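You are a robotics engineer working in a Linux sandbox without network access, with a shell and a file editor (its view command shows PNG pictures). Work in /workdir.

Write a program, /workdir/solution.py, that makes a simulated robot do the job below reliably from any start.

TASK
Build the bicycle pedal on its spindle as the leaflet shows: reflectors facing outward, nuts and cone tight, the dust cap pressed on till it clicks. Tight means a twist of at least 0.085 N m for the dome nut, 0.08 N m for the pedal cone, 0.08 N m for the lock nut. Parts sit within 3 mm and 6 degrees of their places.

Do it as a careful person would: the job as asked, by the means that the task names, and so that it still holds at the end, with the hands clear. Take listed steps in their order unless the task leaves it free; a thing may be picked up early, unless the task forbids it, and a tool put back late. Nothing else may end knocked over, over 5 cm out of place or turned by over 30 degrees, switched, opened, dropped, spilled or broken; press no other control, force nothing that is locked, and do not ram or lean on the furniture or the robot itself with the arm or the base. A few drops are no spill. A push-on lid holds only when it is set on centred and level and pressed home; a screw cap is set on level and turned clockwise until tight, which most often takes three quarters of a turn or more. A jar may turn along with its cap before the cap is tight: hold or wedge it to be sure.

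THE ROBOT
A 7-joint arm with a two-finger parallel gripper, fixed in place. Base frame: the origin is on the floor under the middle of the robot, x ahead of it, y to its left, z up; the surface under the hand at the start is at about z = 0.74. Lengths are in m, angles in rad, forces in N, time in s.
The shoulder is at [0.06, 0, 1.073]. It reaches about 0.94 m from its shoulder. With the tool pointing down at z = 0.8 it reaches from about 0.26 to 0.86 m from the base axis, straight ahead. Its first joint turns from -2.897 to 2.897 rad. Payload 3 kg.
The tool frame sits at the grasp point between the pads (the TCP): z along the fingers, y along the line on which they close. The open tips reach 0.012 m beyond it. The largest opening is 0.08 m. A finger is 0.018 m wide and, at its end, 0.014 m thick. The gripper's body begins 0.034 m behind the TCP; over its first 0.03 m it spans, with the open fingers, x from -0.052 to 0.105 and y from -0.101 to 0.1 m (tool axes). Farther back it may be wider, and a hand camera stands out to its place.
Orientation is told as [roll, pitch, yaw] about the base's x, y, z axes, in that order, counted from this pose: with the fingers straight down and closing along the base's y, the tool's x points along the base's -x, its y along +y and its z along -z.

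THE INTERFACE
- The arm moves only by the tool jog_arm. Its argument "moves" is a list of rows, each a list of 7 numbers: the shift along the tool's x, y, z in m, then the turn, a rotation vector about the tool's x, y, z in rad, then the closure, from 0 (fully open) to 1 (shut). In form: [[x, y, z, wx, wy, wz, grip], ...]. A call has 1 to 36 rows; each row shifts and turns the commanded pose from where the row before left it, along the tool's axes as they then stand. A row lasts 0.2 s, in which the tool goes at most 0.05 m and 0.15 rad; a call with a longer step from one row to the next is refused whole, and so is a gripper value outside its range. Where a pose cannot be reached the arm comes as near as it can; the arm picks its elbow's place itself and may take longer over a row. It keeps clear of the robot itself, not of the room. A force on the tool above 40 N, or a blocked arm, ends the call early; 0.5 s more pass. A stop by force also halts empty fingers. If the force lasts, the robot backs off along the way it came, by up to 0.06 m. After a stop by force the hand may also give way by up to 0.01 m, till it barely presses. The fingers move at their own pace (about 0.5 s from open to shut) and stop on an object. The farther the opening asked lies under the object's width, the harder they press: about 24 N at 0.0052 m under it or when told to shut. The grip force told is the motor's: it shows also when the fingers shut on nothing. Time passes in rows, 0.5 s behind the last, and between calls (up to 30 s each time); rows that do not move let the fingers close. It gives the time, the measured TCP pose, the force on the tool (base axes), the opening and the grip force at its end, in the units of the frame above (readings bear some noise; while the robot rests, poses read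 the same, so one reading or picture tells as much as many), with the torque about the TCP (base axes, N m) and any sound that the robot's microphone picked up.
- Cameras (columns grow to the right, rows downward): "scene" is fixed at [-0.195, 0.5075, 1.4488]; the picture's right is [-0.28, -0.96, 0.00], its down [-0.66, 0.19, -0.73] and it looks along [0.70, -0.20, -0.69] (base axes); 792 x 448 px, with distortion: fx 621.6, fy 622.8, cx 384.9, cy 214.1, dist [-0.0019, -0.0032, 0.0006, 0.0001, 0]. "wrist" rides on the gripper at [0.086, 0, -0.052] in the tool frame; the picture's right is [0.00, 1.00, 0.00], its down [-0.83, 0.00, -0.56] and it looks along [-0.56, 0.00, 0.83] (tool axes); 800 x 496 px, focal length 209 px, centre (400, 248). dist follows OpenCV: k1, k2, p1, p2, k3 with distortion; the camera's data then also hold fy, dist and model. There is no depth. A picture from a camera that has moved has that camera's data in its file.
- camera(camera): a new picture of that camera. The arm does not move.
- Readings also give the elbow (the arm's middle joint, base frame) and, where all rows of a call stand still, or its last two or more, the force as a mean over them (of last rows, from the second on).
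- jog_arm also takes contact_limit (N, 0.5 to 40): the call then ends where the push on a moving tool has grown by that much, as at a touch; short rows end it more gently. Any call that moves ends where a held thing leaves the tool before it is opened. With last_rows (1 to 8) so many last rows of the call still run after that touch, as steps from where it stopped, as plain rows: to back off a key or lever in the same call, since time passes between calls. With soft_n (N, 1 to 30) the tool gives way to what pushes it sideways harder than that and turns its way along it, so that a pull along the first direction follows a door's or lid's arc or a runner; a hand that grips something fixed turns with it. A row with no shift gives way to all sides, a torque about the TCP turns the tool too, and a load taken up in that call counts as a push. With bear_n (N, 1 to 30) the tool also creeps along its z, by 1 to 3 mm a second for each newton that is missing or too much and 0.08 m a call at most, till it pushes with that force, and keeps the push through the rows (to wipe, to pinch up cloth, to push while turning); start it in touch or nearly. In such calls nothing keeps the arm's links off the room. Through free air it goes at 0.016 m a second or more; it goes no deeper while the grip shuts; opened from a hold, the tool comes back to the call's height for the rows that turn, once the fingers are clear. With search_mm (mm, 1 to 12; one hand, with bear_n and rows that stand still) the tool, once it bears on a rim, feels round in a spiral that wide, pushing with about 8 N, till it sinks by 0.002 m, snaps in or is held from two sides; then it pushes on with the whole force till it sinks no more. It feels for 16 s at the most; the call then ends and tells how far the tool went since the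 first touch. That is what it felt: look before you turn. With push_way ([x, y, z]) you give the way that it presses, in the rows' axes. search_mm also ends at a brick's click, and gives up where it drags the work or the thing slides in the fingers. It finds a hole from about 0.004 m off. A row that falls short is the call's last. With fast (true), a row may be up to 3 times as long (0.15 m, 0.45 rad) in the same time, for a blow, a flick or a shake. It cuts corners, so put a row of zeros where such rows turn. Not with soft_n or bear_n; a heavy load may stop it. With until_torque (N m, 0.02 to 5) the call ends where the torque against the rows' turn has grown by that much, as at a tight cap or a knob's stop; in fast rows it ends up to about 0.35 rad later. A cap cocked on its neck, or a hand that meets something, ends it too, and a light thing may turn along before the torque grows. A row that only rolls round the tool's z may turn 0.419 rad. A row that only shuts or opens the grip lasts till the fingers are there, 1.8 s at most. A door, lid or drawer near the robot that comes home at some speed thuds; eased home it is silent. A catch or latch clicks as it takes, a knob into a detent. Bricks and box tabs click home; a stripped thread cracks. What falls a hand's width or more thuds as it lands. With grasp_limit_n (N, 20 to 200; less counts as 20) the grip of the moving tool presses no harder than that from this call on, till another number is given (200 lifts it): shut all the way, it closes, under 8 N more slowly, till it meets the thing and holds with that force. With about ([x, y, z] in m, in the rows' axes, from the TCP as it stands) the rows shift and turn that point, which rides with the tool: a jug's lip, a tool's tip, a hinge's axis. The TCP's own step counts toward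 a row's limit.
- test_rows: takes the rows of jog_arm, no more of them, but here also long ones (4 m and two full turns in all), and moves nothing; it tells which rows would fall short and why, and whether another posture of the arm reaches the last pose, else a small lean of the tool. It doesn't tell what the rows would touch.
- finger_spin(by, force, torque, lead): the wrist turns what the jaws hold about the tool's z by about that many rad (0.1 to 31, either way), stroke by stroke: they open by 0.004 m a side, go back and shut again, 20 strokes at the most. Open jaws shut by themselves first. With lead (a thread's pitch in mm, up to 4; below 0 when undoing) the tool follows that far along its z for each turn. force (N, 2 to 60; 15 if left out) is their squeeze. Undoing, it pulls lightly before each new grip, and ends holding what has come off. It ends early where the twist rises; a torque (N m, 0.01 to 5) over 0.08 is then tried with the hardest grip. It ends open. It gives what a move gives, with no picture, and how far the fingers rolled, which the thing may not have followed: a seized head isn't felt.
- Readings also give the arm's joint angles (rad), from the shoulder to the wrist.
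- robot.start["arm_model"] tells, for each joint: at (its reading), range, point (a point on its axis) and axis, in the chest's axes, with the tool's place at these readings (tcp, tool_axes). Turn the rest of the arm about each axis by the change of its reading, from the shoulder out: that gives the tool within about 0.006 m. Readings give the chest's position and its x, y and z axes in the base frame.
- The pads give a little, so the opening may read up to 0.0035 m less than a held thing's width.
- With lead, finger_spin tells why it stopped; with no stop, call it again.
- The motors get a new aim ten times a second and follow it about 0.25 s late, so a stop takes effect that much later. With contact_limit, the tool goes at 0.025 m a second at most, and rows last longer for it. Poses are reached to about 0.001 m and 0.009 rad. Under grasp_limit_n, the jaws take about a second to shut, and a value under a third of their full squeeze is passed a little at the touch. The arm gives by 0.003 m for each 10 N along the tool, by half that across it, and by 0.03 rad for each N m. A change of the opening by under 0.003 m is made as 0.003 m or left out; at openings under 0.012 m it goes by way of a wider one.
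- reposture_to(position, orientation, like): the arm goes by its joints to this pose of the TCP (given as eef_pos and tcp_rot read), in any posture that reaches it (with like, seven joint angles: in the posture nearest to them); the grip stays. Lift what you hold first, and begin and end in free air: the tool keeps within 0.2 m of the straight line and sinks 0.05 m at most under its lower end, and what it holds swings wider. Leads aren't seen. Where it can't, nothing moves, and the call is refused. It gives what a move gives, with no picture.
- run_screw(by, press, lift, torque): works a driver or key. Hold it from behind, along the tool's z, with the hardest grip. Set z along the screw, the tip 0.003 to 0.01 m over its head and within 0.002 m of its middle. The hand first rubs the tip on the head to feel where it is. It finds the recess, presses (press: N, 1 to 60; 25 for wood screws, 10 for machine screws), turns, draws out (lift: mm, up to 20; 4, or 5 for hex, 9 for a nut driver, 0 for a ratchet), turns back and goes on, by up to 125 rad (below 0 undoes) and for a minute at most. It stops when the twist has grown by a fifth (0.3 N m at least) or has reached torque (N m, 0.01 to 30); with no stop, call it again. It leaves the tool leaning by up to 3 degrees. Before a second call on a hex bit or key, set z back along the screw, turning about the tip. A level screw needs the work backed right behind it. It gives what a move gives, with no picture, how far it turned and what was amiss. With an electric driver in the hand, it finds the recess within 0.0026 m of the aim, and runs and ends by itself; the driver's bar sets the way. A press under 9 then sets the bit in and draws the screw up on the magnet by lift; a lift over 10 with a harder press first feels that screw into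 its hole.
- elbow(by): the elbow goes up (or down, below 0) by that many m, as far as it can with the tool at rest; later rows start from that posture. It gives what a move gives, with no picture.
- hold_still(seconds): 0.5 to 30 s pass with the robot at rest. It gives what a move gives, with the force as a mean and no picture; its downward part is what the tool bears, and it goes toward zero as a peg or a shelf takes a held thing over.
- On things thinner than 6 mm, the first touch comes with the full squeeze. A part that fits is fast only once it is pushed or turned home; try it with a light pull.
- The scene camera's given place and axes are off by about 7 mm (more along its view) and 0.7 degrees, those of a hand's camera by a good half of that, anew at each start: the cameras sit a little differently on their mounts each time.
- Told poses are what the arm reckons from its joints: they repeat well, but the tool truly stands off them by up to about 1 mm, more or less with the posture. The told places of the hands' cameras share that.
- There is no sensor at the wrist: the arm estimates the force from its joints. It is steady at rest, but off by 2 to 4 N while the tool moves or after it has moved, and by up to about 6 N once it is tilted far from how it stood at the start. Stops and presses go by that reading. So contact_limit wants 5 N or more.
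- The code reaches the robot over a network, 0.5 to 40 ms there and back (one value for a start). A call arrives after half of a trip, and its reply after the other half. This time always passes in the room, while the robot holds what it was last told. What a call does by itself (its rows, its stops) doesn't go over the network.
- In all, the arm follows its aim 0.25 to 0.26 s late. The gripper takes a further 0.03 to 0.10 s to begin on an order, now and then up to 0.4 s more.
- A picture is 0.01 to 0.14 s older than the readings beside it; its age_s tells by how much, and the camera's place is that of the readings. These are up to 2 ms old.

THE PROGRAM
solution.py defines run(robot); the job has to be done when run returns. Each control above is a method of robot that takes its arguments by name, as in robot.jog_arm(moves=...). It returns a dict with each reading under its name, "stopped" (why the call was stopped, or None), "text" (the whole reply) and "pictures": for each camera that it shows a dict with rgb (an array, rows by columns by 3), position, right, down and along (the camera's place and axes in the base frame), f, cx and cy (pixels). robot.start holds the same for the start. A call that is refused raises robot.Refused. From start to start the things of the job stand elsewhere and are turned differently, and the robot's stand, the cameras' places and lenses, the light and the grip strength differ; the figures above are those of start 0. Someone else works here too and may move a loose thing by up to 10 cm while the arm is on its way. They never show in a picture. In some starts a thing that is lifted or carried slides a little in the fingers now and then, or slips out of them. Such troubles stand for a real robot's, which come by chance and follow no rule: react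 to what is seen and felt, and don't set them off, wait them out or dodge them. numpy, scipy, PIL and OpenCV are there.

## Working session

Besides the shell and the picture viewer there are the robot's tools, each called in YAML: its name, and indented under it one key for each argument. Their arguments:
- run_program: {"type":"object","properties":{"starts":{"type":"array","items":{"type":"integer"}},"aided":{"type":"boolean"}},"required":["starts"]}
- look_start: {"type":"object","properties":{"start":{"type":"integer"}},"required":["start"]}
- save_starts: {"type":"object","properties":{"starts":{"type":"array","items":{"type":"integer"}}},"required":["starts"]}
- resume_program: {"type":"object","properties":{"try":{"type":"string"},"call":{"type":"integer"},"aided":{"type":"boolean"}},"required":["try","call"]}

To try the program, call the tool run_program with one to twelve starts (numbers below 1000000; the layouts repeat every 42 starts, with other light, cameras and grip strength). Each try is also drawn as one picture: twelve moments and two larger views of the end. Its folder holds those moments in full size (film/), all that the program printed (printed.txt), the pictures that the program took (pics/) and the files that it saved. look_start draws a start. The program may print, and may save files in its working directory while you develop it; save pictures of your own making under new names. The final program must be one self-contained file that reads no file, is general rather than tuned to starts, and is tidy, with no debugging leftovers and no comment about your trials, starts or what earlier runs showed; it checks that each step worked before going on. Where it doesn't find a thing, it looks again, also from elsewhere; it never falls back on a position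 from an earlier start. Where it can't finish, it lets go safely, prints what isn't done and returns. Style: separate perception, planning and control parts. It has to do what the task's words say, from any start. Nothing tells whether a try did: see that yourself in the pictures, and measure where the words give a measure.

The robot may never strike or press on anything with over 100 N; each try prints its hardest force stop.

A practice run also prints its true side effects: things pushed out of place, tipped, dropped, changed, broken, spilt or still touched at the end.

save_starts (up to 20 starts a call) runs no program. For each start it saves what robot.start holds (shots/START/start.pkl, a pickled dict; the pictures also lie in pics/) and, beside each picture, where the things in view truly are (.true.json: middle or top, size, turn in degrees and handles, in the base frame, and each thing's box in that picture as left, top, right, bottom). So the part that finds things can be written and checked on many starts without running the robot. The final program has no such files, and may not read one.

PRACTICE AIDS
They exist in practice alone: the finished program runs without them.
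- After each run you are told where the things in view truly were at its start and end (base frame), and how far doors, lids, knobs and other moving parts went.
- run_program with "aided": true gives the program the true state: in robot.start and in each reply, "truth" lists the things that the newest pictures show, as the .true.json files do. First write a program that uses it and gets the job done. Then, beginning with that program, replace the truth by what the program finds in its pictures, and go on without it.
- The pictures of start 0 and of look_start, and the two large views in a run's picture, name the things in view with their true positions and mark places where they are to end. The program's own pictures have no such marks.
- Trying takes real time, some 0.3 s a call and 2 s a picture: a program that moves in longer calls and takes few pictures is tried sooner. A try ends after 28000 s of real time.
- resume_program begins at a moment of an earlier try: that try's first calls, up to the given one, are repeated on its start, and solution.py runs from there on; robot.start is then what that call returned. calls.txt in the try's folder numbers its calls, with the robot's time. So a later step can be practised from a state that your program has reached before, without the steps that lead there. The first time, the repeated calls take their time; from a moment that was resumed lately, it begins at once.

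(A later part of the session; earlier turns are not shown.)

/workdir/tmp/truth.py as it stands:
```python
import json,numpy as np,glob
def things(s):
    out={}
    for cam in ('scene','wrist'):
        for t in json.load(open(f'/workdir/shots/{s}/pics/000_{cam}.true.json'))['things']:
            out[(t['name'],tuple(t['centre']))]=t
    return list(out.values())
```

```bash
cd /workdir; cat src/d_planning.py
```

```text
# ======================================================================================
# Planning
# ======================================================================================

UPPER_ARM, FOREARM, HAND_LENGTH, WRIST_OFFSET = 326.6, 392.8, 207.0, 88.0
TWIST_RANGE, LEAST_BEND, MOST_LEAN = (-2.0, 3.55), -0.25, 1.0
SPARE_GAP = 14.0
MARGIN = 18.0
LOOKOUT_Z, CEILING = 1065.0, 1135.0


def outward_of(tool):
    """The direction away from the shoulder and across the fingers, in the tool frame."""
    way = (tool[:3, 3] - SHOULDER) @ tool[:3, :2]
    return way / norm(way)


def wrist_of(tool):
    return carry(tool, [*(-WRIST_OFFSET * outward_of(tool)), -HAND_LENGTH])


def reach_left(tool):
    return UPPER_ARM + FOREARM - norm(wrist_of(tool) - SHOULDER)


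def forearm_of(wrist):
    """The direction from the wrist to the elbow, with the elbow up."""
    span = min(norm(SHOULDER - wrist), UPPER_ARM + FOREARM)
    way = (SHOULDER - wrist) / norm(SHOULDER - wrist)
    up = np.array([0, 0, 1]) - way[2] * way
    cosine = (FOREARM ** 2 - UPPER_ARM ** 2 + span ** 2) / (2 * span * FOREARM)
    return cosine * way + np.sqrt(max(1 - cosine ** 2, 0)) * up / norm(up)


def reachable(tool, spare=4.0):
    x, y = outward_of(tool)
    twists = twist_of(tool), twist_of(tool) + wrap(np.arctan2(-y, -x) - twist_of(tool))
    forearm = -forearm_of(wrist_of(tool)) @ tool[:3, :3]
    return (reach_left(tool) >= spare and norm(tool[:2, 3]) > 290
            and np.arctan2(forearm[:2] @ [x, y], forearm[2]) > LEAST_BEND
            and TWIST_RANGE[0] <= min(twists) and max(twists) <= TWIST_RANGE[1])


def drawn_in(tool, spare=8.0):
    """The pose, brought toward the shoulder as far as the arm's length demands."""
    inward = upright(0, 0, 0, bearing_of(tool[:3, 3]))[:3, 0] * -2
    while reach_left(tool) < spare:
        tool = shift(*inward) @ tool
    return tool


def arm_balls(tool):
    """Centres and radii of balls that fill the wrist and the forearm, whose motor and bar lie on the left."""
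    wrist, outward = wrist_of(tool), tool[:3, :2] @ outward_of(tool)
    left, back = np.cross(outward, tool[:3, 2]), forearm_of(wrist)
    balls = [(carry(tool, [0, 0, -z]), 48) for z in (125, 160, 200, 245)]
    balls += [(wrist + 44 * outward, 50), (wrist, 50), (wrist + 42 * left, 54), (wrist + 84 * left, 54)]
    balls += [(wrist + 80 * left + along * back, 42) for along in (45, 85, 125, 165)]
    balls += [(wrist + along * back, 62) for along in (200, 245, 290, 340, 390)]
    return tuple(map(np.array, zip(*balls)))


def gap_between(shape, pose, other, other_pose):
    apart = norm(carry(pose, shape.middle) - carry(other_pose, other.middle)) - shape.radius - other.radius
    if apart > 25:
        return apart
    relative = inv(other_pose) @ pose
    return min(other.distance(carry(relative, shape.skeleton)).min(),
               shape.distance(carry(inv(relative), other.skeleton)).min())


def clearances(tool, gap, obstacles, load=()):
    """How far the hand's body and the arm stay from the table, and the hand, arm and load from each obstacle.

    The very fingertips are left out, as they have to come near whatever a part rests on.
    """
    bodies = [(hand_shape(round(gap), TIP - 3), tool), (CAMERA_HOUSING, tool)]
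    bodies += [(shape, tool @ hold) for shape, hold in load]
    centres, radii = arm_balls(tool)
    found = [min(carry(tool, HAND_BODY)[:, 2].min(), (centres[:, 2] - radii).min()) - TABLE_Z]
    for shape, pose in obstacles:
        links = (shape.distance(carry(inv(pose), centres)) - radii).min()
        found.append(min(links, *(gap_between(*body, shape, pose) for body in bodies)))
    return np.array(found)


def crowding(distances, wanted=15.0):
    """A cost that grows as obstacles come nearer than wanted, and steeply once they touch."""
    return np.sum((1 - distances / wanted).clip(min=0) ** 2) + 10 * np.sum((2.5 - distances).clip(min=0))


def ranked(options, extra_cost, limit):
    """(cost, option) pairs under a limit, the cheapest first, once extra_cost, which is slow to find, is added."""
    heap = [(cost, index, False, option) for index, (cost, option) in enumerate(options)]
    heapify(heap)
    while heap and heap[0][0] < limit:
        cost, index, complete, option = heappop(heap)
        if complete:
            yield cost, option
        else:
            heappush(heap, (cost + extra_cost(option), index, True, option))


def twist_cost(tool):
    return 0.3 * ((twist_of(tool) - TWIST_MIDDLE) / TWIST_SPAN) ** 4


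def lean_cost(lean):
    return abs(lean) + 2 * lean ** 2


def between(start, goal, share):
    swivel = swivel_between(start, goal)
    spin = rotvec(inv(start) @ turn(z=-swivel) @ goal)
    return nudged(start, share * np.r_[(goal - start)[:3, 3], 0, 0, swivel]) @ turn(*(share * spin))


def path_length(start, goal, stride, sweep):
    """Into how many steps of at most stride and sweep the way between two poses divides."""
    swivel = swivel_between(start, goal)
    spin = norm(rotvec(inv(start) @ turn(z=-swivel) @ goal))
    return max(1, int(np.ceil(max(norm((goal - start)[:3, 3]) / stride, (abs(swivel) + spin) / sweep) - 1e-6)))


def route(start, goal, gap, obstacles, load=()):
    """Waypoints across and down to the goal. A load is kept low, so that it cannot fall far, till it has to climb."""
    def waypoint(share, height):
        tool = between(start, goal, share)
        return drawn_in(shift(z=height - tool[2, 3]) @ tool, min(4, reach_left(start), reach_left(goal)))

    def clear_height(share, least):
        options = []
        for height in np.arange(least, max(least + 1, CEILING), 15):
            tool = waypoint(share, height)
            over_table = [lowest(shape, tool @ hold) - TABLE_Z - MARGIN for shape, hold in load]
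            options.append((height, min(*clearances(tool, gap, obstacles, load), *over_table, MARGIN)))
            if options[-1][1] == MARGIN:
                break
        return best_of(options)[0]

    heights = [max(start[2, 3], TABLE_Z + 66) if load else max(start[2, 3], goal[2, 3], TABLE_Z + 110)]
    shares = np.linspace(0, 1, 1 + path_length(start, shift(z=(start - goal)[2, 3]) @ goal, 20, 0.2))
    for share in shares:
        heights.append(clear_height(share, heights[-1]))
    heights = [*heights[2:], max(heights[-1], goal[2, 3])]     # each climb is made one waypoint early
    tools = [waypoint(share, height) for share, height in zip(shares, heights)]
    corners = [tool for before, tool, after in zip(tools, tools[1:], tools[2:])
               if norm((before + after - 2 * tool)[:3, 3]) > 1 or reach_left(tool) < 6]
    return [tools[0], *corners, tools[-1], goal]


def tipped_outward(tool, angle):
    """The pose with the fingertips swung away from the shoulder, about the TCP."""
    bearing = bearing_of(tool[:3, 3])
    return nudged(tool, np.r_[0, 0, 0, angle * np.sin(bearing), -angle * np.cos(bearing), 0])


def within_reach(place, heading):
    """The pose, fingers down, that comes nearest to a place."""
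    return drawn_in(tool_pose(place * np.r_[[max(1, 330 / norm(place[:2]))] * 2, 1], heading))


def lookout(place, aside=0.0):
    """A pose high over everything, from which a place and its surroundings are seen."""
    bearing = bearing_of(place)
    return within_reach(carry(upright(*place[:2], LOOKOUT_Z, bearing), [-60, aside, 0]), bearing)


def viewpoints(place, twist, gap, obstacles):
    """Free poses with that twist that point at a place on the table, the closest first."""
    aimed = tool_pose(on_table(place), bearing_of(place) + twist)
    for distance, lean in product((130, 190, 260), (0, 0.15, 0.3, 0.45, 0.6, -0.3)):
        tool = tipped_outward(aimed, lean) @ shift(z=-distance)
        if reachable(tool, 15) and norm(tool[:2, 3]) > 350 and clearances(tool, gap, obstacles).min() > 22:
            yield tool


@dataclass
class Grasp:
    tool: np.ndarray
    width: float
    spare: float = SPARE_GAP

    @property
    def gap(self):
        return min(self.width + self.spare, OPEN)


def fingertips(tool, gap):
    return carry(tool, [[x, side * (gap / 2 + y), TIP] for side in SIDES for x in (-9, 0, 9) for y in (-3, 5, 14)])


class Room:
    """What there is round the hand: known obstacles, evidence of where the table is bare, and grasps that failed."""

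    def __init__(self, obstacles, evidence, failed=()):
        self.obstacles, self.evidence, self.failed = obstacles, evidence, failed

    def ground(self, points):
        return on_ground(points, self.obstacles)

    def cost(self, grasp):
        if clearances(grasp.tool, grasp.gap, ())[0] < 0:
            return np.inf
        tool, below = grasp.tool, self.ground(fingertips(grasp.tool, grasp.gap))
        low = fingertips(tool, grasp.gap)[:, 2].min() < TABLE_Z + 15
        unknown = low * np.mean((1 - self.evidence.ever("table", below[None])[0]) * (below[:, 2] == TABLE_Z))
        sight = carry(tool, [*PAD[[9, 95, 99]], CAMERA_MOUNT[:3, 3]])
        hidden = sum(shape.hides(*np.split(carry(inv(pose), sight), [3]), 3).mean() for shape, pose in self.obstacles)
        tried = sum(norm((tool - other)[:3, 3]) < 8 and norm(rotvec(inv(other) @ tool)) < 0.4 for other in self.failed)
        return crowding(clearances(tool, grasp.gap, self.obstacles)) + 4 * unknown + 2 * hidden + 4 * tried

    def free_spots(self, near):
        """Bare places on the table, well away from everything, at three distances from the robot; with their costs."""
        points = grid(on_table(SHOULDER), 850, 10)
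        bare = 10 * cv2.distanceTransform((self.evidence.ever("table", points) > 0.5).astype(np.uint8), cv2.DIST_L2, 3)
        apart = np.min([shape.distance(carry(inv(pose), points + [0, 0, 5])) for shape, pose in self.obstacles], axis=0)
        cost = 3 * (80 - bare).clip(min=0) + (130 - apart).clip(min=0) + 0.1 * norm(points - near, axis=-1)
        spots = []
        for radius in (480, 590, 690):
            ring = abs(norm(points[..., :2], axis=-1) - radius) < 45
            spots.append((cost[ring].min() / 50, points[ring][cost[ring].argmin()]))
        return [(cost - min(cost for cost, _ in spots), spot) for cost, spot in spots]


def fitting_options(part, pose, floor=TABLE_Z):
    """Grasps of a part that stands in this pose, in holds that suit its fitting; each with its cost."""
    kind = part.kind
    height = max(kind.grip_height, floor + TIP + 0.8 - pose[2, 3])
    for heading in kind.headings if tilt_of(pose) < 0.1 else ():
        straight = pose @ tool_pose((0, 0, height), heading)
        for slant in np.arange(0, kind.slant + 1e-6, 0.017):
            tool = tipped_outward(straight, slant)
            if reachable(tool):
                cost = twist_cost(tool) + 5 * slant + 20 * abs(tool[2, 1]) + part.use_cost(inv(straight) @ pose)
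                yield cost, Grasp(tool, kind.width)
                break


def fitting_grasps(part, room):
    """Those that there is room for, the best first."""
    floor = min(room.ground(part.pose[None, :3, 3])[0, 2], part.pose[2, 3] + 1)
    return (grasp for _, grasp in ranked(fitting_options(part, part.pose, floor), room.cost, 10))


def erecting_grasps(kind, pose):
    """Grasps near a part's top with the jaws level and across its bore, so that leaning the hand rights it."""
    height = kind.shape.skeleton[:, 2].max()
    level = max(height / 2, height - 11)
    point = carry(pose, [0, 0, level if tilt_of(pose) < 2.4 else height - level])
    floor = max(TABLE_Z, lowest(kind.shape, pose) - 10)
    for heading, width in kind.grips:
        across = pose[:3, :3] @ [-np.sin(heading), np.cos(heading), 0]
        for lean in np.radians(np.arange(-55, 51, 5)) if abs(across[2]) < 0.13 else ():
            tool_at_zero = tool_pose((0, 0, 0), np.arctan2(-across[0], across[1]), lean)
            pad = carry(tool_at_zero, PAD)
            z = max(point[2] - pad[:, 2].mean(), floor + 0.8 - pad[:, 2].min())
            touching = pad[abs(pad[:, 2] + z - point[2]) < 3].mean(0)
            for aside in (0, -4, 4):
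                tool = shift(*(point - touching + aside * np.cross(across, [0, 0, 1]))[:2], z) @ tool_at_zero
                yield 0.05 * abs(width - kind.width) + abs(aside) / 4 + lean_cost(lean), Grasp(tool, width)


def rescuing_grasps(kind, pose, room):
    """Any grasps with level jaws that hold a part, however it rests."""
    shape = kind.shape
    extent = np.ptp(shape.skeleton, axis=0)
    half = extent * (np.arange(3) == extent.argmax()) / 2
    axis = max(pose[:2, :3].T, key=norm)
    for along, heading, lean in product((0, -0.7, 0.7) if shape.radius > 18 else (0,), ALL_ROUND, (0, 0.3, -0.3, 0.6)):
        point = carry(pose, shape.middle + along * half)
        tool = tool_pose(point, np.arctan2(axis[1], axis[0]) + heading, lean) @ shift(z=-3)
        width, aside, cost = pinch(shape, inv(tool) @ pose)
        in_hollow = kind is CAP_KIND and abs(tool[:3, 1] @ pose[:3, 2]) > 0.5      # it would stay on the finger
        for spare in (SPARE_GAP, 6) if 0 < width < 66 and not in_hollow else ():
            tips = fingertips(tool @ shift(y=aside), width + spare)
            raised = shift(z=max(0, (room.ground(tips) - tips)[:, 2].max() + 0.8)) @ tool
            width, aside, cost = pinch(shape, inv(raised) @ pose)
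            grasp = Grasp(raised @ shift(y=aside), width, spare)
            if cost < 9 and gap_between(hand_shape(round(grasp.gap)), grasp.tool, shape, pose) > 1.5:
                yield 2 + cost + abs(along) + lean_cost(lean) + 1.5 * (spare < SPARE_GAP), grasp


def landing_stances(kind, pose, hold):
    """(cost, lean, height) of the hand to leave a part upright, an overturned one on its side, or any as it was."""
    level, options = lean_of(hold[:3, 2]), [(10, lean_of((pose @ inv(hold))[2, :3]))]
    if abs(hold[1, 2]) < max(0.14, kind.steadiness / 2):
        on_its_head = tilt_of(pose) > 2.4
        level -= np.sign(level or 1) * pi / 2 * on_its_head
        for short in np.unique(np.array([0, 0.5, 1]) * min(kind.steadiness, 0.3 if on_its_head else abs(level))):
            options.append((2 * short / kind.steadiness, level - np.sign(level) * short))
    for cost, lean in options:
        tool = tool_pose((0, 0, 0), 0, lean)
        foot, tips = lowest(kind.shape, tool @ hold), carry(tool, PAD)[:, 2].min() - 0.5
        if abs(lean) < MOST_LEAN and carry(tool, HAND_BODY)[:, 2].min() > min(foot, tips) + 2:
            yield cost + lean_cost(lean) + max(foot - tips, 0), lean, -min(foot, tips)


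def least_landing_cost(kind, pose, grasp):
    return min(landing_stances(kind, pose, inv(grasp.tool) @ pose), default=(np.inf,))[0]


def prospect(part, pose, room):
    """The extra cost of going on with a part from this pose."""
    kind = part.kind
    if tilt_of(pose) < 0.6:
        standing = upright(*on_table(pose[:3, 3]), yaw_of(pose))
        return min((cost for cost, _ in fitting_options(part, standing)), default=np.inf) if kind.period > pi else 0
    options = [(cost + least_landing_cost(kind, pose, grasp), grasp) for cost, grasp in erecting_grasps(kind, pose)]
    ways = ranked(options, lambda grasp: room.cost(grasp) if reachable(grasp.tool, 20) else np.inf, 8)
    return max(0, next(ways, (10,))[0] - 5)


def landings(part, hold, width, spots, room):
    """(cost, tool pose) pairs that leave a held part at one of the spots, the best first."""
    options, stances = [], landing_stances(part.kind, part.pose, hold)
    for (cost, lean, height), (spot_cost, spot), twist in product(stances, spots, np.arange(12) * pi / 6):
        tool = tool_pose(spot + [0, 0, height], bearing_of(spot) + twist, lean)
        if reachable(tool, 15):
            inward = max(0, -np.cos(twist) * np.sin(lean))
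            options.append((cost + spot_cost + twist_cost(tool) + inward, tool))
    return ranked(options, lambda tool: room.cost(Grasp(tool, width)) + prospect(part, tool @ hold, room), 30)


def moving_grasps(part, spots, room):
    """Grasps to bring a part that is too far away, hemmed in or not upright to one of the spots, the best first."""
    def further_cost(grasp):
        ways = landings(part, inv(grasp.tool) @ pose, grasp.width, spots, room)
        return next(ways, (np.inf,))[0] - least_landing_cost(kind, pose, grasp)

    kind, pose = part.kind, part.pose
    options = [(cost + twist_cost(grasp.tool) + least_landing_cost(kind, pose, grasp), grasp)
               for cost, grasp in chain(erecting_grasps(kind, pose), rescuing_grasps(kind, pose, room))
               if reachable(grasp.tool)]
    free = ranked(options, lambda grasp: room.cost(grasp) + 0.2 * (reach_left(grasp.tool) < 10), 40)
    for batch in iter(lambda: list(islice(free, 8)), []):
        yield from (grasp for _, grasp in ranked(batch, further_cost, 45))


def raking_strokes(part, hold, room):
    """Poses between which the foot of a tread in this hold pushes a part to where the hand can take it."""
    def further_cost(stroke):
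        way = (stroke[1] - stroke[0])[:3, 3]
        cost = max(crowding(clearances(shift(*share * way) @ stroke[0], 24, room.obstacles, [(TREAD, hold)]), 10)
                   for share in np.linspace(0, 1, 6))
        pushed = replace(part, pose=shift(*0.9 * way) @ part.pose)
        free = cost < 3 and all(gap_between(shape, pushed.pose, *thing) > 25 for thing in room.obstacles)
        return cost if free and any(moving_grasps(pushed, spots, room)) else np.inf

    shape, options = part.kind.shape, []
    place = on_table(carry(part.pose, shape.middle))
    spots = room.free_spots(place)
    for swerve, lean, face in product(np.arange(-4, 5) * 0.4, np.arange(0.1, 0.7, 0.08), QUARTERS):
        heading = bearing_of(place) + pi + swerve
        way = carry(turn(z=heading), [1, 0, 0])
        tool = tipped_outward(tool_pose(place, heading + face), lean)
        tool = shift(*(place - (tool @ hold)[:3, 3])[:2], TABLE_Z + 2 - lowest(TREAD, tool @ hold)) @ tool
        while gap_between(TREAD, tool @ hold, shape, part.pose) < 5:
            tool = shift(*-3 * way) @ tool
        stroke = tool, shift(*100 * way) @ tool
        if all(map(reachable, stroke)) and lowest(shape, part.pose) < TABLE_Z + 2:
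            options.append((abs(swerve) + lean + twist_cost(tool), stroke))
    return (stroke for _, stroke in ranked(options, further_cost, 8))


def hops(kind):
    """Offsets from its seat at which a part is tried, one after the other."""
    yield np.eye(4)
    for size in (0.7, 1.4, 2.1):
        if kind in (FRAME_KIND, PLATE_KIND):
            yield from (turn(z=side * size * 0.035) for side in SIDES)
        yield from (shift(x, y) for x, y in polygon(size, 4 if size < 1 else 6))
```

```bash
cd /workdir; cat src/a_kit.py; cat src/b_fitting.py
```

```text
def resting(shape, *turns):
    """The poses of a shape that is turned in each of these ways and set on the ground."""
    poses = []
    for pose in turns:
        points = carry(pose, shape.skeleton)
        poses.append(shift(*-carry(pose, [0, 0, shape.middle[2]])[:2], -points[:, 2].min()) @ pose)
    return (np.eye(4), *poses)


def lying(*spins, tip=pi / 2):
    return [turn(y=tip) @ turn(z=spin) for spin in spins]


def hollow_end(inner, outer):
    """Pairs of points on the foot of a round part: one in its hollow, one on the rim."""
    return np.stack([np.c_[polygon(radius, 12), np.zeros(12)] for radius in (inner, outer)], 1)


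def tread_slot():
    """Pairs of points on a tread: one in the mouth of its slot, one on the face beside that."""
    front = [[[15, 2.5 * side, z], [15, 8.8 * side, z]] for side in SIDES for z in (15, 30, 45, 61, 63, 65)]
    return np.array(front + [[[9.7, y, 68], [5, y, 68]] for y in (-7, -5, -3, 3, 5, 7)])


def reflector_flanges():
    """Pairs of points on a reflector's front: one on a flange, which looks darker, and one on the lens beside it."""
    return np.array([[[1.4, 6.5 * side, z], [4.8, 2.5 * side, z]] for side in SIDES for z in range(18, 47, 7)])


ALL_ROUND, QUARTERS = tuple(np.arange(24) * pi / 12), tuple(np.arange(4) * pi / 2)


@dataclass(frozen=True, eq=False)
class Kind:
    """A kind of part, and how the hand holds it. Headings are the hand's, counted from the part's x."""
    name: str
    shape: Shape
    colour: str
    period: float               # turn about its bore after which it looks the same; 0 if it is round
    bore: float                 # radius of the hole or hollow in its top
    width: float                # between the jaws
    grip_height: float          # of the TCP over its foot, when it is fitted
    headings: tuple             # with which it can be fitted
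    rests: tuple                # ways in which it can rest on the table, upright first
    slant: float = 0.0          # how far the hand may lean when it is fitted
    steadiness: float = 0.03    # tilt from which it rights itself when it is let go
    spare_grips: tuple = ()     # headings and widths with which it can be moved, but not fitted
    two_ended: bool = False     # it looks much the same upside down, but has to be fitted the right way up
    reversible: bool = False    # it looks just the same upside down
    hollows: np.ndarray = ()    # pairs of points whose contrast tells its ends and sides apart

    @property
    def grips(self):
        return [(heading, self.width) for heading in self.headings] + list(self.spare_grips)

    @property
    def tall(self):
        return self.grip_height > 40


RACE_KIND = Kind("ball race", RACE, "pale brass", 0, 5, 18.6, 12.3, ALL_ROUND, resting(RACE), slant=0.15,
                 reversible=True)
FRAME_KIND = Kind("frame", FRAME, "steel", pi, 10, 24, 80, tuple(np.radians([-15, 15, 165, 195])),
                  resting(FRAME, *lying(pi / 2 - 0.09, pi / 2 + 0.09, tip=1.614), turn(y=pi)), steadiness=0.08,
                  spare_grips=(*((heading + pi / 4, 24) for heading in QUARTERS), (pi / 2, 61), (-pi / 2, 61)))
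TREAD_KIND = Kind("tread", TREAD, "black", 2 * pi, 0, 24, 70, (pi, 0), resting(TREAD, *lying(0)), steadiness=0.08,
                  spare_grips=tuple((a, 24 * abs(np.cos(a)) + 27 * abs(np.sin(a))) for a in ALL_ROUND),
                  two_ended=True, hollows=tread_slot())
REFLECTOR_KIND = Kind("reflector", REFLECTOR, "orange", 2 * pi, 0, 15.8, 59, (pi, 0),
                      resting(REFLECTOR, *lying(0, pi / 2)), slant=0.1, reversible=True, hollows=reflector_flanges())
PLATE_KIND = Kind("end plate", PLATE, "steel", pi, 13, 31, 8, (0, pi), resting(PLATE), slant=0.1, reversible=True)
DOME_KIND = Kind("dome nut", DOME, "brass", 0, 0, 14, 12.8, ALL_ROUND, resting(DOME, *lying(0)), steadiness=0.35,
                 two_ended=True)
CONE_KIND = Kind("cone", CONE, "dark steel", 0, 0, 20, 12.8, ALL_ROUND, resting(CONE, *lying(0)), steadiness=0.35,
                 two_ended=True)
LOCK_NUT_KIND = Kind("lock nut", LOCK_NUT, "steel", pi / 3, 4.8, 14, 12.8, ALL_ROUND[::4],
                     resting(LOCK_NUT, *lying(pi / 6)), steadiness=0.5, reversible=True,
                     spare_grips=tuple((a, 16) for a in ALL_ROUND))
CAP_KIND = Kind("dust cap", CAP, "black", 0, 0, 30, 32, ALL_ROUND, resting(CAP, *lying(0)), steadiness=0.3,
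                two_ended=True, hollows=hollow_end(9, 13.5))

LOOSE_KINDS = (FRAME_KIND, TREAD_KIND, TREAD_KIND, CAP_KIND, CONE_KIND, DOME_KIND, DOME_KIND, LOCK_NUT_KIND)
TRAY_PLACES = ((RACE_KIND, upright(91.5, 1.5, 20)), (RACE_KIND, upright(84.5, 64.5, 20)),
               (REFLECTOR_KIND, upright(13, 64.5, 10)), (REFLECTOR_KIND, upright(-33, 64.5, 10, pi)),
               (PLATE_KIND, upright(0, 0, 22)))


@dataclass(eq=False)
class Part:
    kind: Kind
    pose: np.ndarray                        # as last known
    place: np.ndarray = None                # where it comes in the tray, if it does
    stowed: bool = False                    # it is at that place
    lost: bool = False
    fitted: bool = False
    use_cost: Callable = lambda hold: 0     # how ill a hold suits its fitting


# ======================================================================================
# Perception
# ======================================================================================

class View:
    """A picture with its camera. For the hand camera, also the tool's pose and the jaws' opening."""

    def __init__(self, picture, mount=None, gap=None):
        self.image = np.ascontiguousarray(picture["rgb"], np.uint8)
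        self.focal = np.array([picture["f"], picture.get("fy", picture["f"])])
        self.centre = np.array([picture["cx"], picture["cy"]]) - 0.5
        axes = np.array([picture["right"], picture["down"], picture["along"]]).T
        self.camera = make_pose(axes, 1000 * np.asarray(picture["position"]))
        self.hand = []
        if mount is not None:
            self.tool = self.camera @ inv(CAMERA_MOUNT)
            self.camera = self.tool @ mount
            self.hand = [(hand_shape(round(gap)), self.tool)]

    @property
    def eye(self):
        return self.camera[:3, 3]

    def project(self, points):
        local = (points - self.eye) @ self.camera[:3, :3]
        return local[..., :2] / local[..., 2:].clip(min=1e-3) * self.focal + self.centre

    def frames(self, pixels, border=3):
        return ((pixels >= border) & (pixels < np.array(self.image.shape[1::-1]) - 1 - border)).all(-1)

    def blocked(self, points, things):
        hidden = np.zeros(len(points), bool)
        for shape, pose in [*self.hand, *things]:
            back = inv(pose)
            hidden |= shape.hides(carry(back, points), carry(back, self.eye), grow=0.5)
        return hidden

    def silhouettes(self, things):
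        """The picture's mask of the hand and the things."""
        mask = np.zeros(self.image.shape[:2], np.uint8)
        for shape, pose in [*self.hand, *things]:
            for points in shape.wireframes:
                points = carry(pose, points)
                points = points[(points - self.eye) @ self.camera[:3, 2] > 2]
                if len(points) > 2:
                    cv2.fillConvexPoly(mask, cv2.convexHull(self.project(points).round().astype(np.int32)), 1)
        return cv2.dilate(mask, np.ones((5, 5)))

    def model_edges(self, shape, pose, things=()):
        """The edge points of a shape that this view can show, their pixels and the edges' normals there."""
        eye = carry(inv(pose), self.eye)
        local, tangents = shape.edges(eye)
        points = carry(pose, local)
        pixels = self.project(points)
        along = self.project(carry(pose, local + 0.1 * tangents)) - pixels
        normals = along[:, ::-1] * [1, -1] / norm(along, axis=1, keepdims=True).clip(min=1e-9)
        shown = self.frames(pixels) & ~shape.hides(local, eye) & ~self.blocked(points, things)
        return points[shown], pixels[shown], normals[shown]

    def nearest_edges(self, pixels, normals, reach):
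        """How far along each normal the picture has an edge, and how distinct that is (0 to 1)."""
        steps = np.arange(-reach - 2, reach + 2.01, 0.25)
        sideways = normals[:, ::-1] * [-1, 1]
        profile = 0
        for offset in (-0.8, 0, 0.8):
            places = (pixels + offset * sideways)[:, None] + steps[:, None] * normals[:, None]
            profile += cv2.remap(self.image, places.astype(np.float32), None, cv2.INTER_CUBIC,
                                 borderMode=cv2.BORDER_REPLICATE) / np.float32(3)
        slope = 4 * norm(gaussian_filter1d(profile, 2.0, axis=1, order=1), axis=2)
        before, middle, after, steps = slope[:, :-2], slope[:, 1:-1], slope[:, 2:], steps[1:-1]
        peaks = (middle >= before) & (middle > after) & (middle > 3) & (abs(steps) <= reach)
        merit = peaks * np.sqrt(middle) * np.exp(-0.72 * (steps / reach) ** 2)
        best = np.arange(len(pixels)), merit.argmax(1)
        a, b, c = before[best], middle[best], after[best]
        offsets = steps[best[1]] + 0.125 * (a - c) / np.minimum(a - 2 * b + c, -1e-6)
        return offsets.clip(-reach, reach), peaks[best] * b ** 2 / (b ** 2 + 100)


def nudged(pose, step):
    """The pose shifted along, and turned about, the base's axes at its own origin."""
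    return shift(*(pose[:3, 3] + step[:3])) @ turn(*step[3:]) @ shift(*-pose[:3, 3]) @ pose


def edge_equations(view, shape, pose, things, reach):
    """Edge misses in pixels, their weights, and their derivatives by the shape's and the camera's pose."""
    points, pixels, normals = view.model_edges(shape, pose, things)
    if len(points) == 0:
        return np.zeros(0), np.zeros(0), np.zeros((0, 12))
    misses, weights = view.nearest_edges(pixels, normals, reach)
    local = carry(inv(view.camera), points)
    across = normals * view.focal / local[:, 2:]
    by_local = np.c_[across, -(across * local[:, :2]).sum(1) / local[:, 2]]
    by_point = by_local @ view.camera[:3, :3].T
    return misses, weights, np.c_[by_point, np.cross(points - pose[:3, 3], by_point),
                                  -by_local, -np.cross(local, by_local)]


def robust_step(misses, weights, slopes, reach, sigma, so_far):
    """The parameter step that best explains the edge misses, held back by a prior of the given spread."""
    step = np.zeros(len(sigma))
    for _ in range(5):
        trust = weights / (1 + ((misses - slopes @ step) / (reach / 4)) ** 2) / (reach / 2) ** 2
        normal = (slopes.T * trust) @ slopes + np.diag(sigma ** -2.0)
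        step = np.linalg.solve(normal, (slopes.T * trust) @ misses - so_far / sigma ** 2)
    return step


ON_TABLE = np.array([20, 20, 0.02, 1e-5, 1e-5, 0.5])
ROUND_ABOUT = np.c_[np.r_[polygon(2, 6), polygon(4, 12)], np.zeros(18)]
FINE, COARSE = (2.5, 2, 1.5, 1.5), (6, 5, 4, 3, 2.5, 2, 1.5, 1.5)


def fit_pose(shape, guess, views, sigma=ON_TABLE, reaches=FINE, things=(), axes=np.eye(3), pivot=np.eye(4)):
    """Pulls a shape's edges onto those of the pictures.

    sigma is the guess's spread along axes, and about axes through the shape's own point pivot.
    """
    basis = np.kron(np.eye(2), axes)
    total = np.zeros(6)
    for reach in (*reaches, None):
        pose = nudged(guess @ pivot, basis @ total) @ inv(pivot)
        if reach is None:
            return pose
        misses, weights, slopes = map(np.concatenate, zip(*(edge_equations(v, shape, pose, things, reach)
                                                            for v in views)))
        slopes[:, 3:6] -= np.cross((pose @ pivot - pose)[:3, 3], slopes[:, :3])
        total += robust_step(misses, weights, slopes[:, :6] @ basis, reach, np.asarray(sigma, float), total)


def agreement(shape, pose, views, things=()):
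    """The share of a shape's edges that the pictures show where they should be (0 to 1)."""
    misses, weights, _ = map(np.concatenate, zip(*(edge_equations(v, shape, pose, things, 1.5) for v in views)))
    return np.sum(np.sqrt(weights) * np.exp(-(misses / 0.8) ** 2)) / max(len(misses), 25)


def best_of(results):
    return max(results, key=lambda result: result[-1], default=(None, 0.0))


def best_fit(shape, guesses, views, sigma, things=(), restarts=(), bonus=lambda pose: 0, **how):
    """The pose that agrees best, a bonus counted in, and its agreement.

    A fit may catch on a neighbouring edge, so the best ones are begun anew, shifted by each of the restarts.
    """
    def fitted(guess, reaches):
        pose = fit_pose(shape, guess, views, sigma, reaches, things, **how)
        return pose, agreement(shape, pose, views, things) + bonus(pose)

    def leaders(count):
        return [pose for pose, _ in sorted(results, key=lambda result: -result[1])[:count]]

    results = [fitted(guess, reaches) for guess in guesses for reaches in ((5, 3.5, 2.5), (2.5, 2))]
    results += [fitted(shift(*restart) @ pose, (2.5, 2)) for pose in leaders(2) for restart in restarts]
    pose, merit = best_of(fitted(pose, FINE) for pose in leaders(4))
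    return pose, merit - bonus(pose)


def fit_mount(stand, mount, views, reaches, swing):
    """Pulls the stand's pose and the hand camera's mount onto the views; returns both, and their agreement."""
    sigma = np.array([20, 20, 0.02, 1e-5, 1e-5, 0.5, 10, 10, 10, swing, swing, swing])
    total = np.zeros(12)
    for reach in (*reaches, None):
        pose, true_mount = nudged(stand, total[:6]), mount @ shift(*total[6:9]) @ turn(*total[9:])
        for view in views:
            view.camera = view.tool @ true_mount
        if reach is None:
            return pose, true_mount, agreement(STAND, pose, views)
        misses, weights, slopes = map(np.concatenate, zip(*(edge_equations(v, STAND, pose, (), reach)
                                                            for v in views)))
        total += robust_step(misses, weights, slopes, reach, sigma, total)


def calibrate(stand, near, far):
    """Finds the stand's pose and the hand camera's true mount together, from views round the stand and from afar."""
    guesses = [CAMERA_MOUNT @ shift(x, y, z) for x in (-4, 0, 4) for y in (-4, 0, 4) for z in (-7, 0, 7)]
    rough = sorted((fit_mount(stand, mount, near, (5, 4, 3, 2.5), 3e-4) for mount in guesses), key=lambda r: -r[2])
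    stand, mount, _ = best_of(fit_mount(*result[:2], near, (3, 2.5, 2, 1.5), 0.002) for result in rough[:4])
    return fit_mount(stand, mount, near + far, (2.5, 2, 2, 1.5, 1.5, 1.5), 0.01)
```

```bash
cd /workdir; for s in 54 55 63; do echo == $s; grep -n "INJECTED\|STEP\|Unfinished\|NOT DONE\|Not done" runs/037_start$s/log.txt | tail -4 | cut -c1-120; done; cat tmp/b3.py; cat tmp/b4.py; cat dev.py; cat tmp/lib.py tmp/lib2.py
```

```text
== 54
55:# STEP lower ball race
72:# INJECTED lower ball race 6 [363. 493. 866.]
722:    raise Unfinished(f"the {part.kind.name} is nowhere to be seen")
723:<run_path>.Unfinished: the ball race is nowhere to be seen
== 55
373:# STEP reflector
390:# INJECTED reflector 5 [488. 583. 969.]
561:    raise Unfinished("there were too many setbacks")
562:<run_path>.Unfinished: there were too many setbacks
== 63
172:# STEP frame
189:# INJECTED frame 8 [439. 599. 981.]
323:    raise Unfinished("there were too many setbacks")
324:<run_path>.Unfinished: there were too many setbacks
exec(open('/workdir/tmp/lib2.py').read())
run='035_start33'
stand,tray,leaf,views,S=world(run); L=open(rundir(run)+'/log.txt').read()
def shop_at():
    shop=Workshop(None); shop.stand,shop.tray,shop.leaflet=stand,tray,leaf
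    shop.evidence=Evidence(views); shop.table=table_top(shop.evidence,stand[:3,3])
    shop.parts=[Part(k,tray@p,p,stowed=True) for k,p in TRAY_PLACES]+[Part(KINDS[m[1]],unps(m[2])) for m in re.finditer(r'# found (.*?) (\(.*?\))',L)][:8]
    shop.background=Evidence(views,shop.obstacles()[3:])
    return shop
idx=[]; cur=[]
for l in L.split('\n'):
    m=re.search(r'camera wrist shot (\d+)',l)
    if m: cur.append(int(m[1]))
    m=re.match(r'#  SIGHTING tread \[(.*?)\]',l)
    if m: idx.append((cur[-3:],np.array(list(map(float,m[1].split())))))
for ii,place in idx[:2]+idx[3:4]:
    shop=shop_at()
    for p in shop.parts:
        if p.kind is FRAME_KIND: p.pose=stand@shift(z=38.5); p.fitted=True
    t=[p for p in shop.parts if p.kind is TREAD_KIND]; part=t[0]; part.lost=True; t[1].pose=upright(-64,731,740,D(160))
    V=[view(S[i]) for i in ii]; NOTES.clear()
    gone=shop.check_neighbours(V,place); print(ii,place,NOTES); NOTES.clear()
    pose,m=shop.sighting(part,V,place); print(' tread',carry(pose,TREAD.middle).round(),'tilt %.0f %.2f'%(np.degrees(tilt_of(pose)),m),ps(pose)); shop.accept(part,pose,m)
    for o in gone:
        pose,m=shop.sighting(o,V,o.pose[:3,3]); print(' ',o.kind.name,ps(pose),'%.2f'%m)
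exec(open('/workdir/tmp/lib2.py').read())
import time
run='036_start83'
stand,tray,leaf,views,S=world(run); ev=Evidence(views)
obs=[(STAND,stand),(TRAY,tray),(LEAFLET,leaf),(WHOLE_PEDAL,stand)]
for kind in (LOCK_NUT_KIND,):
  for xy in ((271,641),(150,710)):
    pose=upright(*xy,740,.4)@overturned(kind,np.eye(4)); pose=laid_flat(kind,pose,()); out=[]
    for n in range(5):
        part=Part(kind,pose); room=Room(obs,ev)
        if any(fitting_grasps(part,room)): out.append('OK'); break
        spots=room.free_spots(pose[:3,3]); g=next(moving_grasps(part,spots,room),None)
        if g is None: out.append('no grasp'); break
        hold=inv(g.tool)@pose; c,tool=next(landings(part,hold,g.width,spots,room))
        new=tool@hold; pose=laid_flat(kind,new,())
        out.append('lean %.0f>%.0f c%.1f tilt %.0f>%.0f d%.0f'%(np.degrees(lean_of(g.tool[2,:3])),np.degrees(lean_of(tool[2,:3])),c,np.degrees(tilt_of(new)),np.degrees(tilt_of(pose)),norm(carry(pose,kind.shape.middle)-carry(new,kind.shape.middle))))
    print(kind.name,xy,' | '.join(out))

# ---- development helpers ----
import pickle,time
T0=time.time()
SHOTS=[]; LOG=open('log.txt','w')
class Spy:
    def __init__(s,robot): s.r=robot; s.start=robot.start; s.Refused=robot.Refused; s.last=robot.start; s.n=0
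    def __getattr__(s,name):
        def call(**kw):
            d=getattr(s.r,name)(**kw); s.n+=1
            if name=='camera':
                p=dict(d['pictures'][kw['camera']]); p['tag']=str(s.n); p['cam']=kw['camera']; p['read']={k:v for k,v in s.last.items() if k not in('pictures','truth')}; p['truth']=d.get('truth'); p['mount']=s.arm.mount; del p['rgb']; SHOTS.append(p)
                LOG.write('%d camera %s shot %d\n'%(s.n,kw['camera'],len(SHOTS)-1))
            else:
                if 'eef_pos' in d: s.last=d
                LOG.write('%d r%.0f %s %s %s\n'%(s.n,time.time()-T0,name,{k:(len(v) if k=='moves' else v) for k,v in kw.items()},brief(d)))
            LOG.flush(); return d
        return call
def brief(d):
    if 'eef_pos' not in d: return d['text']
    x={k:v for k,v in d.items() if k not in ('stopped','text','time','eef_pos','tcp_rot','wrist_force','moment','finger_gap','grasp_force','joint angles','elbow',"joints allow a turn about the tool's z of",'chest position','chest axes','pictures','truth','mean force','arm_model')}
    return 't%.0f %s %s F%s M%s g%.1f/%.0f %s'%(d['time'],np.round(np.array(d['eef_pos'])*1000,1),d['tcp_rot'],d['wrist_force'],d['moment'],d['finger_gap']*1000,d['grasp_force'],'q%.2f '%d['joint angles'][2]+str(x).replace('; the commanded pose now lies on the row\'s line, as far along as the tool got','').replace('the force on the tool changed by as much as was asked','touch') if x else 'q%.2f'%d['joint angles'][2])
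def dump(): pickle.dump(SHOTS,open('shots.pkl','wb'))
def tag(t): SHOTS[-1]['tag']=t
def ps(T): return '(%.2f %.2f %.2f yaw %.1f tilt %.1f %.1f)'%(*T[:3,3],np.degrees(yaw_of(T)),np.degrees(T[0,2]),np.degrees(T[1,2]))

def note(*a): LOG.write('# '+' '.join(map(str,a))+'\n'); LOG.flush()
D=np.radians
cv2.setNumThreads(1)
DROPS=0
def inject(asm,step):
    """practice only: let go of the part somewhere early on its way"""
    shop,arm=asm.shop,asm.arm
    rng=np.random.default_rng(int(abs(shop.stand[0,3]))*100+len(asm.done))
    if rng.random()>DROPS*(1.3 if step.kind.tall else .8)/13: return
    def travel(goal):
        if not (shop.held is step.part and norm((goal-shop.stand)[:2,3])<60): return Workshop.travel(shop,goal)
        del shop.travel
        rows,poses=arm.rows_to(route(arm.aim,goal,arm.gap,shop.obstacles(),shop.load()),40,.14)
        k=int(rng.integers(0,min(12,max(1,len(rows)-3)))); rows=[[0.]*6+[1.]]*2+rows[:k+2]
        rows=[r[:6]+[1-(arm.gap+12)/OPEN if i>=k else 1.] for i,r in enumerate(rows)]
        arm.reading=arm.call('jog_arm',moves=rows); arm.aim=arm.measured; arm.jaws(0)
        note('INJECTED',step.name,k,arm.aim[:3,3].round()); raise Dropped
    shop.travel=travel
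import sys,pickle,glob
sys.path.insert(0,'/workdir'); sys.path.insert(0,'/workdir/tmp')
NOTES=[]
def note(*a): NOTES.append(' '.join(map(str,a)))
def tag(t): pass
for f in sorted(glob.glob('/workdir/src/*.py')): exec(open(f).read())
from mont import mont
from truth import things
D=np.radians
def start(s): return pickle.load(open(f'/workdir/shots/{s}/start.pkl','rb'))
def tool_of(r): return make_pose(Rotation.from_euler("xyz", r["tcp_rot"]).as_matrix() @ POINTING_DOWN[:3, :3], 1000*np.array(r['eef_pos']))
def ps(T): return '(%.2f %.2f %.2f yaw %.1f tilt %.1f %.1f)'%(*T[:3,3],np.degrees(yaw_of(T)),np.degrees(T[0,2]),np.degrees(T[1,2]))
MOUNT8=CAMERA_MOUNT@shift(.71,-.55,4.26)@turn(0,-.00113,-.0017)
def rundir(run): return sorted(glob.glob('/workdir/runs/'+run+'*'),key=len)[0]
class Shot(dict):
    def __missing__(s,k):
        if k!='rgb': raise KeyError(k)
        return cv2.imread(s['file'])[...,::-1].copy()
def shots(run):
    d=rundir(run); S=[Shot(p) for p in pickle.load(open(d+'/shots.pkl','rb'))]
    F=sorted(glob.glob(d+'/pics/*_wrist.png'),key=lambda f:int(f.split('/')[-1].split('_')[0]))
    for p,f in zip(S,F[len(F)-len(S):]): p['file']=f
    return S
def view(p,mount=None): return View(p,p.get('mount',MOUNT8) if mount is None else mount,1000*p['read']['finger_gap'])
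def overlay(v,items,sc=3,pad=25,box=None,label='',rot=True,occl=()):
    im=cv2.resize((255*(v.image[...,::-1]/255)**.75).astype(np.uint8),None,fx=sc,fy=sc,interpolation=cv2.INTER_CUBIC); allp=[]
    for sh,P in items:
        _,px,_=v.model_edges(sh,P,occl); allp.append(px)
        for q in (px+.5)*sc: cv2.circle(im,(int(q[0]),int(q[1])),1,(0,0,255),-1)
    allp=np.concatenate(allp)
    if box is None:
        if len(allp)==0: return np.zeros((20,20,3),np.uint8)
        box=np.r_[allp.min(0)-pad,allp.max(0)+pad].clip(0).astype(int)
    x0,y0,x1,y1=np.array(box)*sc; im=im[y0:y1,x0:x1]
    im=cv2.rotate(im,cv2.ROTATE_180) if rot else im.copy(); cv2.putText(im,label,(4,16),0,.55,(0,255,255),2); return im
import re
KINDS={k.name:k for k in (*LOOSE_KINDS,RACE_KIND,PLATE_KIND,REFLECTOR_KIND)}
def unps(t):
    x,y,z,yaw,a,b=map(float,re.findall(r'-?\d+\.\d+',t)[:6]); a,b=D(a),D(b); n=np.array([a,b,np.sqrt(max(0,1-a*a-b*b))])
    X=np.array([np.cos(D(yaw)),np.sin(D(yaw)),0]); X[2]=-(X@n)/max(n[2],1e-3); X/=norm(X)
    return make_pose(np.c_[X,np.cross(n,X),n],(x,y,z))
def picks(run):
    """(kind, pose on table, index of gripped shot, index of flight shot, confirm shots)"""
    out=[]; cur=None; conf=[]
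    for l in open(rundir(run)+'/log.txt'):
        m=re.search(r'camera wrist shot (\d+)',l)
        if m: shot=int(m[1])
        m=re.match(r'#  confirm (.*?) (\(.*\))',l)
        if m: kind,pose=KINDS[m[1]],unps(m[2]); conf=conf[-1:]+[shot]
        if 'at rest' in l: cur=[kind,pose,shot,None,conf]; out.append(cur)
        if 'in flight' in l and cur and cur[3] is None: cur[3]=shot
    return out
def sheet(ims,c):
    h,w=max(i.shape[0] for i in ims),max(i.shape[1] for i in ims)
    ims=[cv2.copyMakeBorder(i,0,h-i.shape[0],0,w-i.shape[1],0) for i in ims]; ims+=[np.zeros_like(ims[0])]*(-len(ims)%c)
    cv2.imwrite('/workdir/tmp/m1.png',np.vstack([np.hstack(ims[i:i+c]) for i in range(0,len(ims),c)]))
exec(open('/workdir/tmp/lib.py').read())
def world(run):
    L=open(rundir(run)+'/log.txt').read(); S=shots(run)
    stand=unps(re.search(r'# stand (\(.*?\))',L)[1]); m=re.search(r'# tray (\(.*?\)) leaflet (\(.*?\))',L); tray,leaf=unps(m[1]),unps(m[2])
    n=len(re.findall('camera wrist',L[:L.index('# stand')])); mount=S[n]['mount']
    views=[view(p,mount) for p in S[n-10:n]]
    return stand,tray,leaf,views,S
def drops(kinds=None):
    out=[]
    for d in sorted(glob.glob('/workdir/runs/030_*')):
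        run=d.split('/')[-1]
        for l in open(d+'/log.txt'):
            m=re.match(r'# DROP (.*?) shots (\d+) (\d+) from (\[.*?\]) (.*)',l)
            if m and (not kinds or m[1] in kinds):
                t=eval(m[5])
                if t['centre'][2]>.7: out.append((run,KINDS[m[1]],int(m[2]),int(m[3]),t))
    return out
def crop(v,c,r,size=200):
    px=v.project(c[None])[0]; h=max(8,int(r*v.focal[0]/((c-v.eye)@v.camera[:3,2])))
    im=cv2.getRectSubPix(v.image[...,::-1].copy(),(2*h,2*h),tuple(map(float,px)))
    return cv2.rotate(cv2.resize((255*(im/255)**.7).astype(np.uint8),(size,size),interpolation=cv2.INTER_CUBIC),cv2.ROTATE_180)
```

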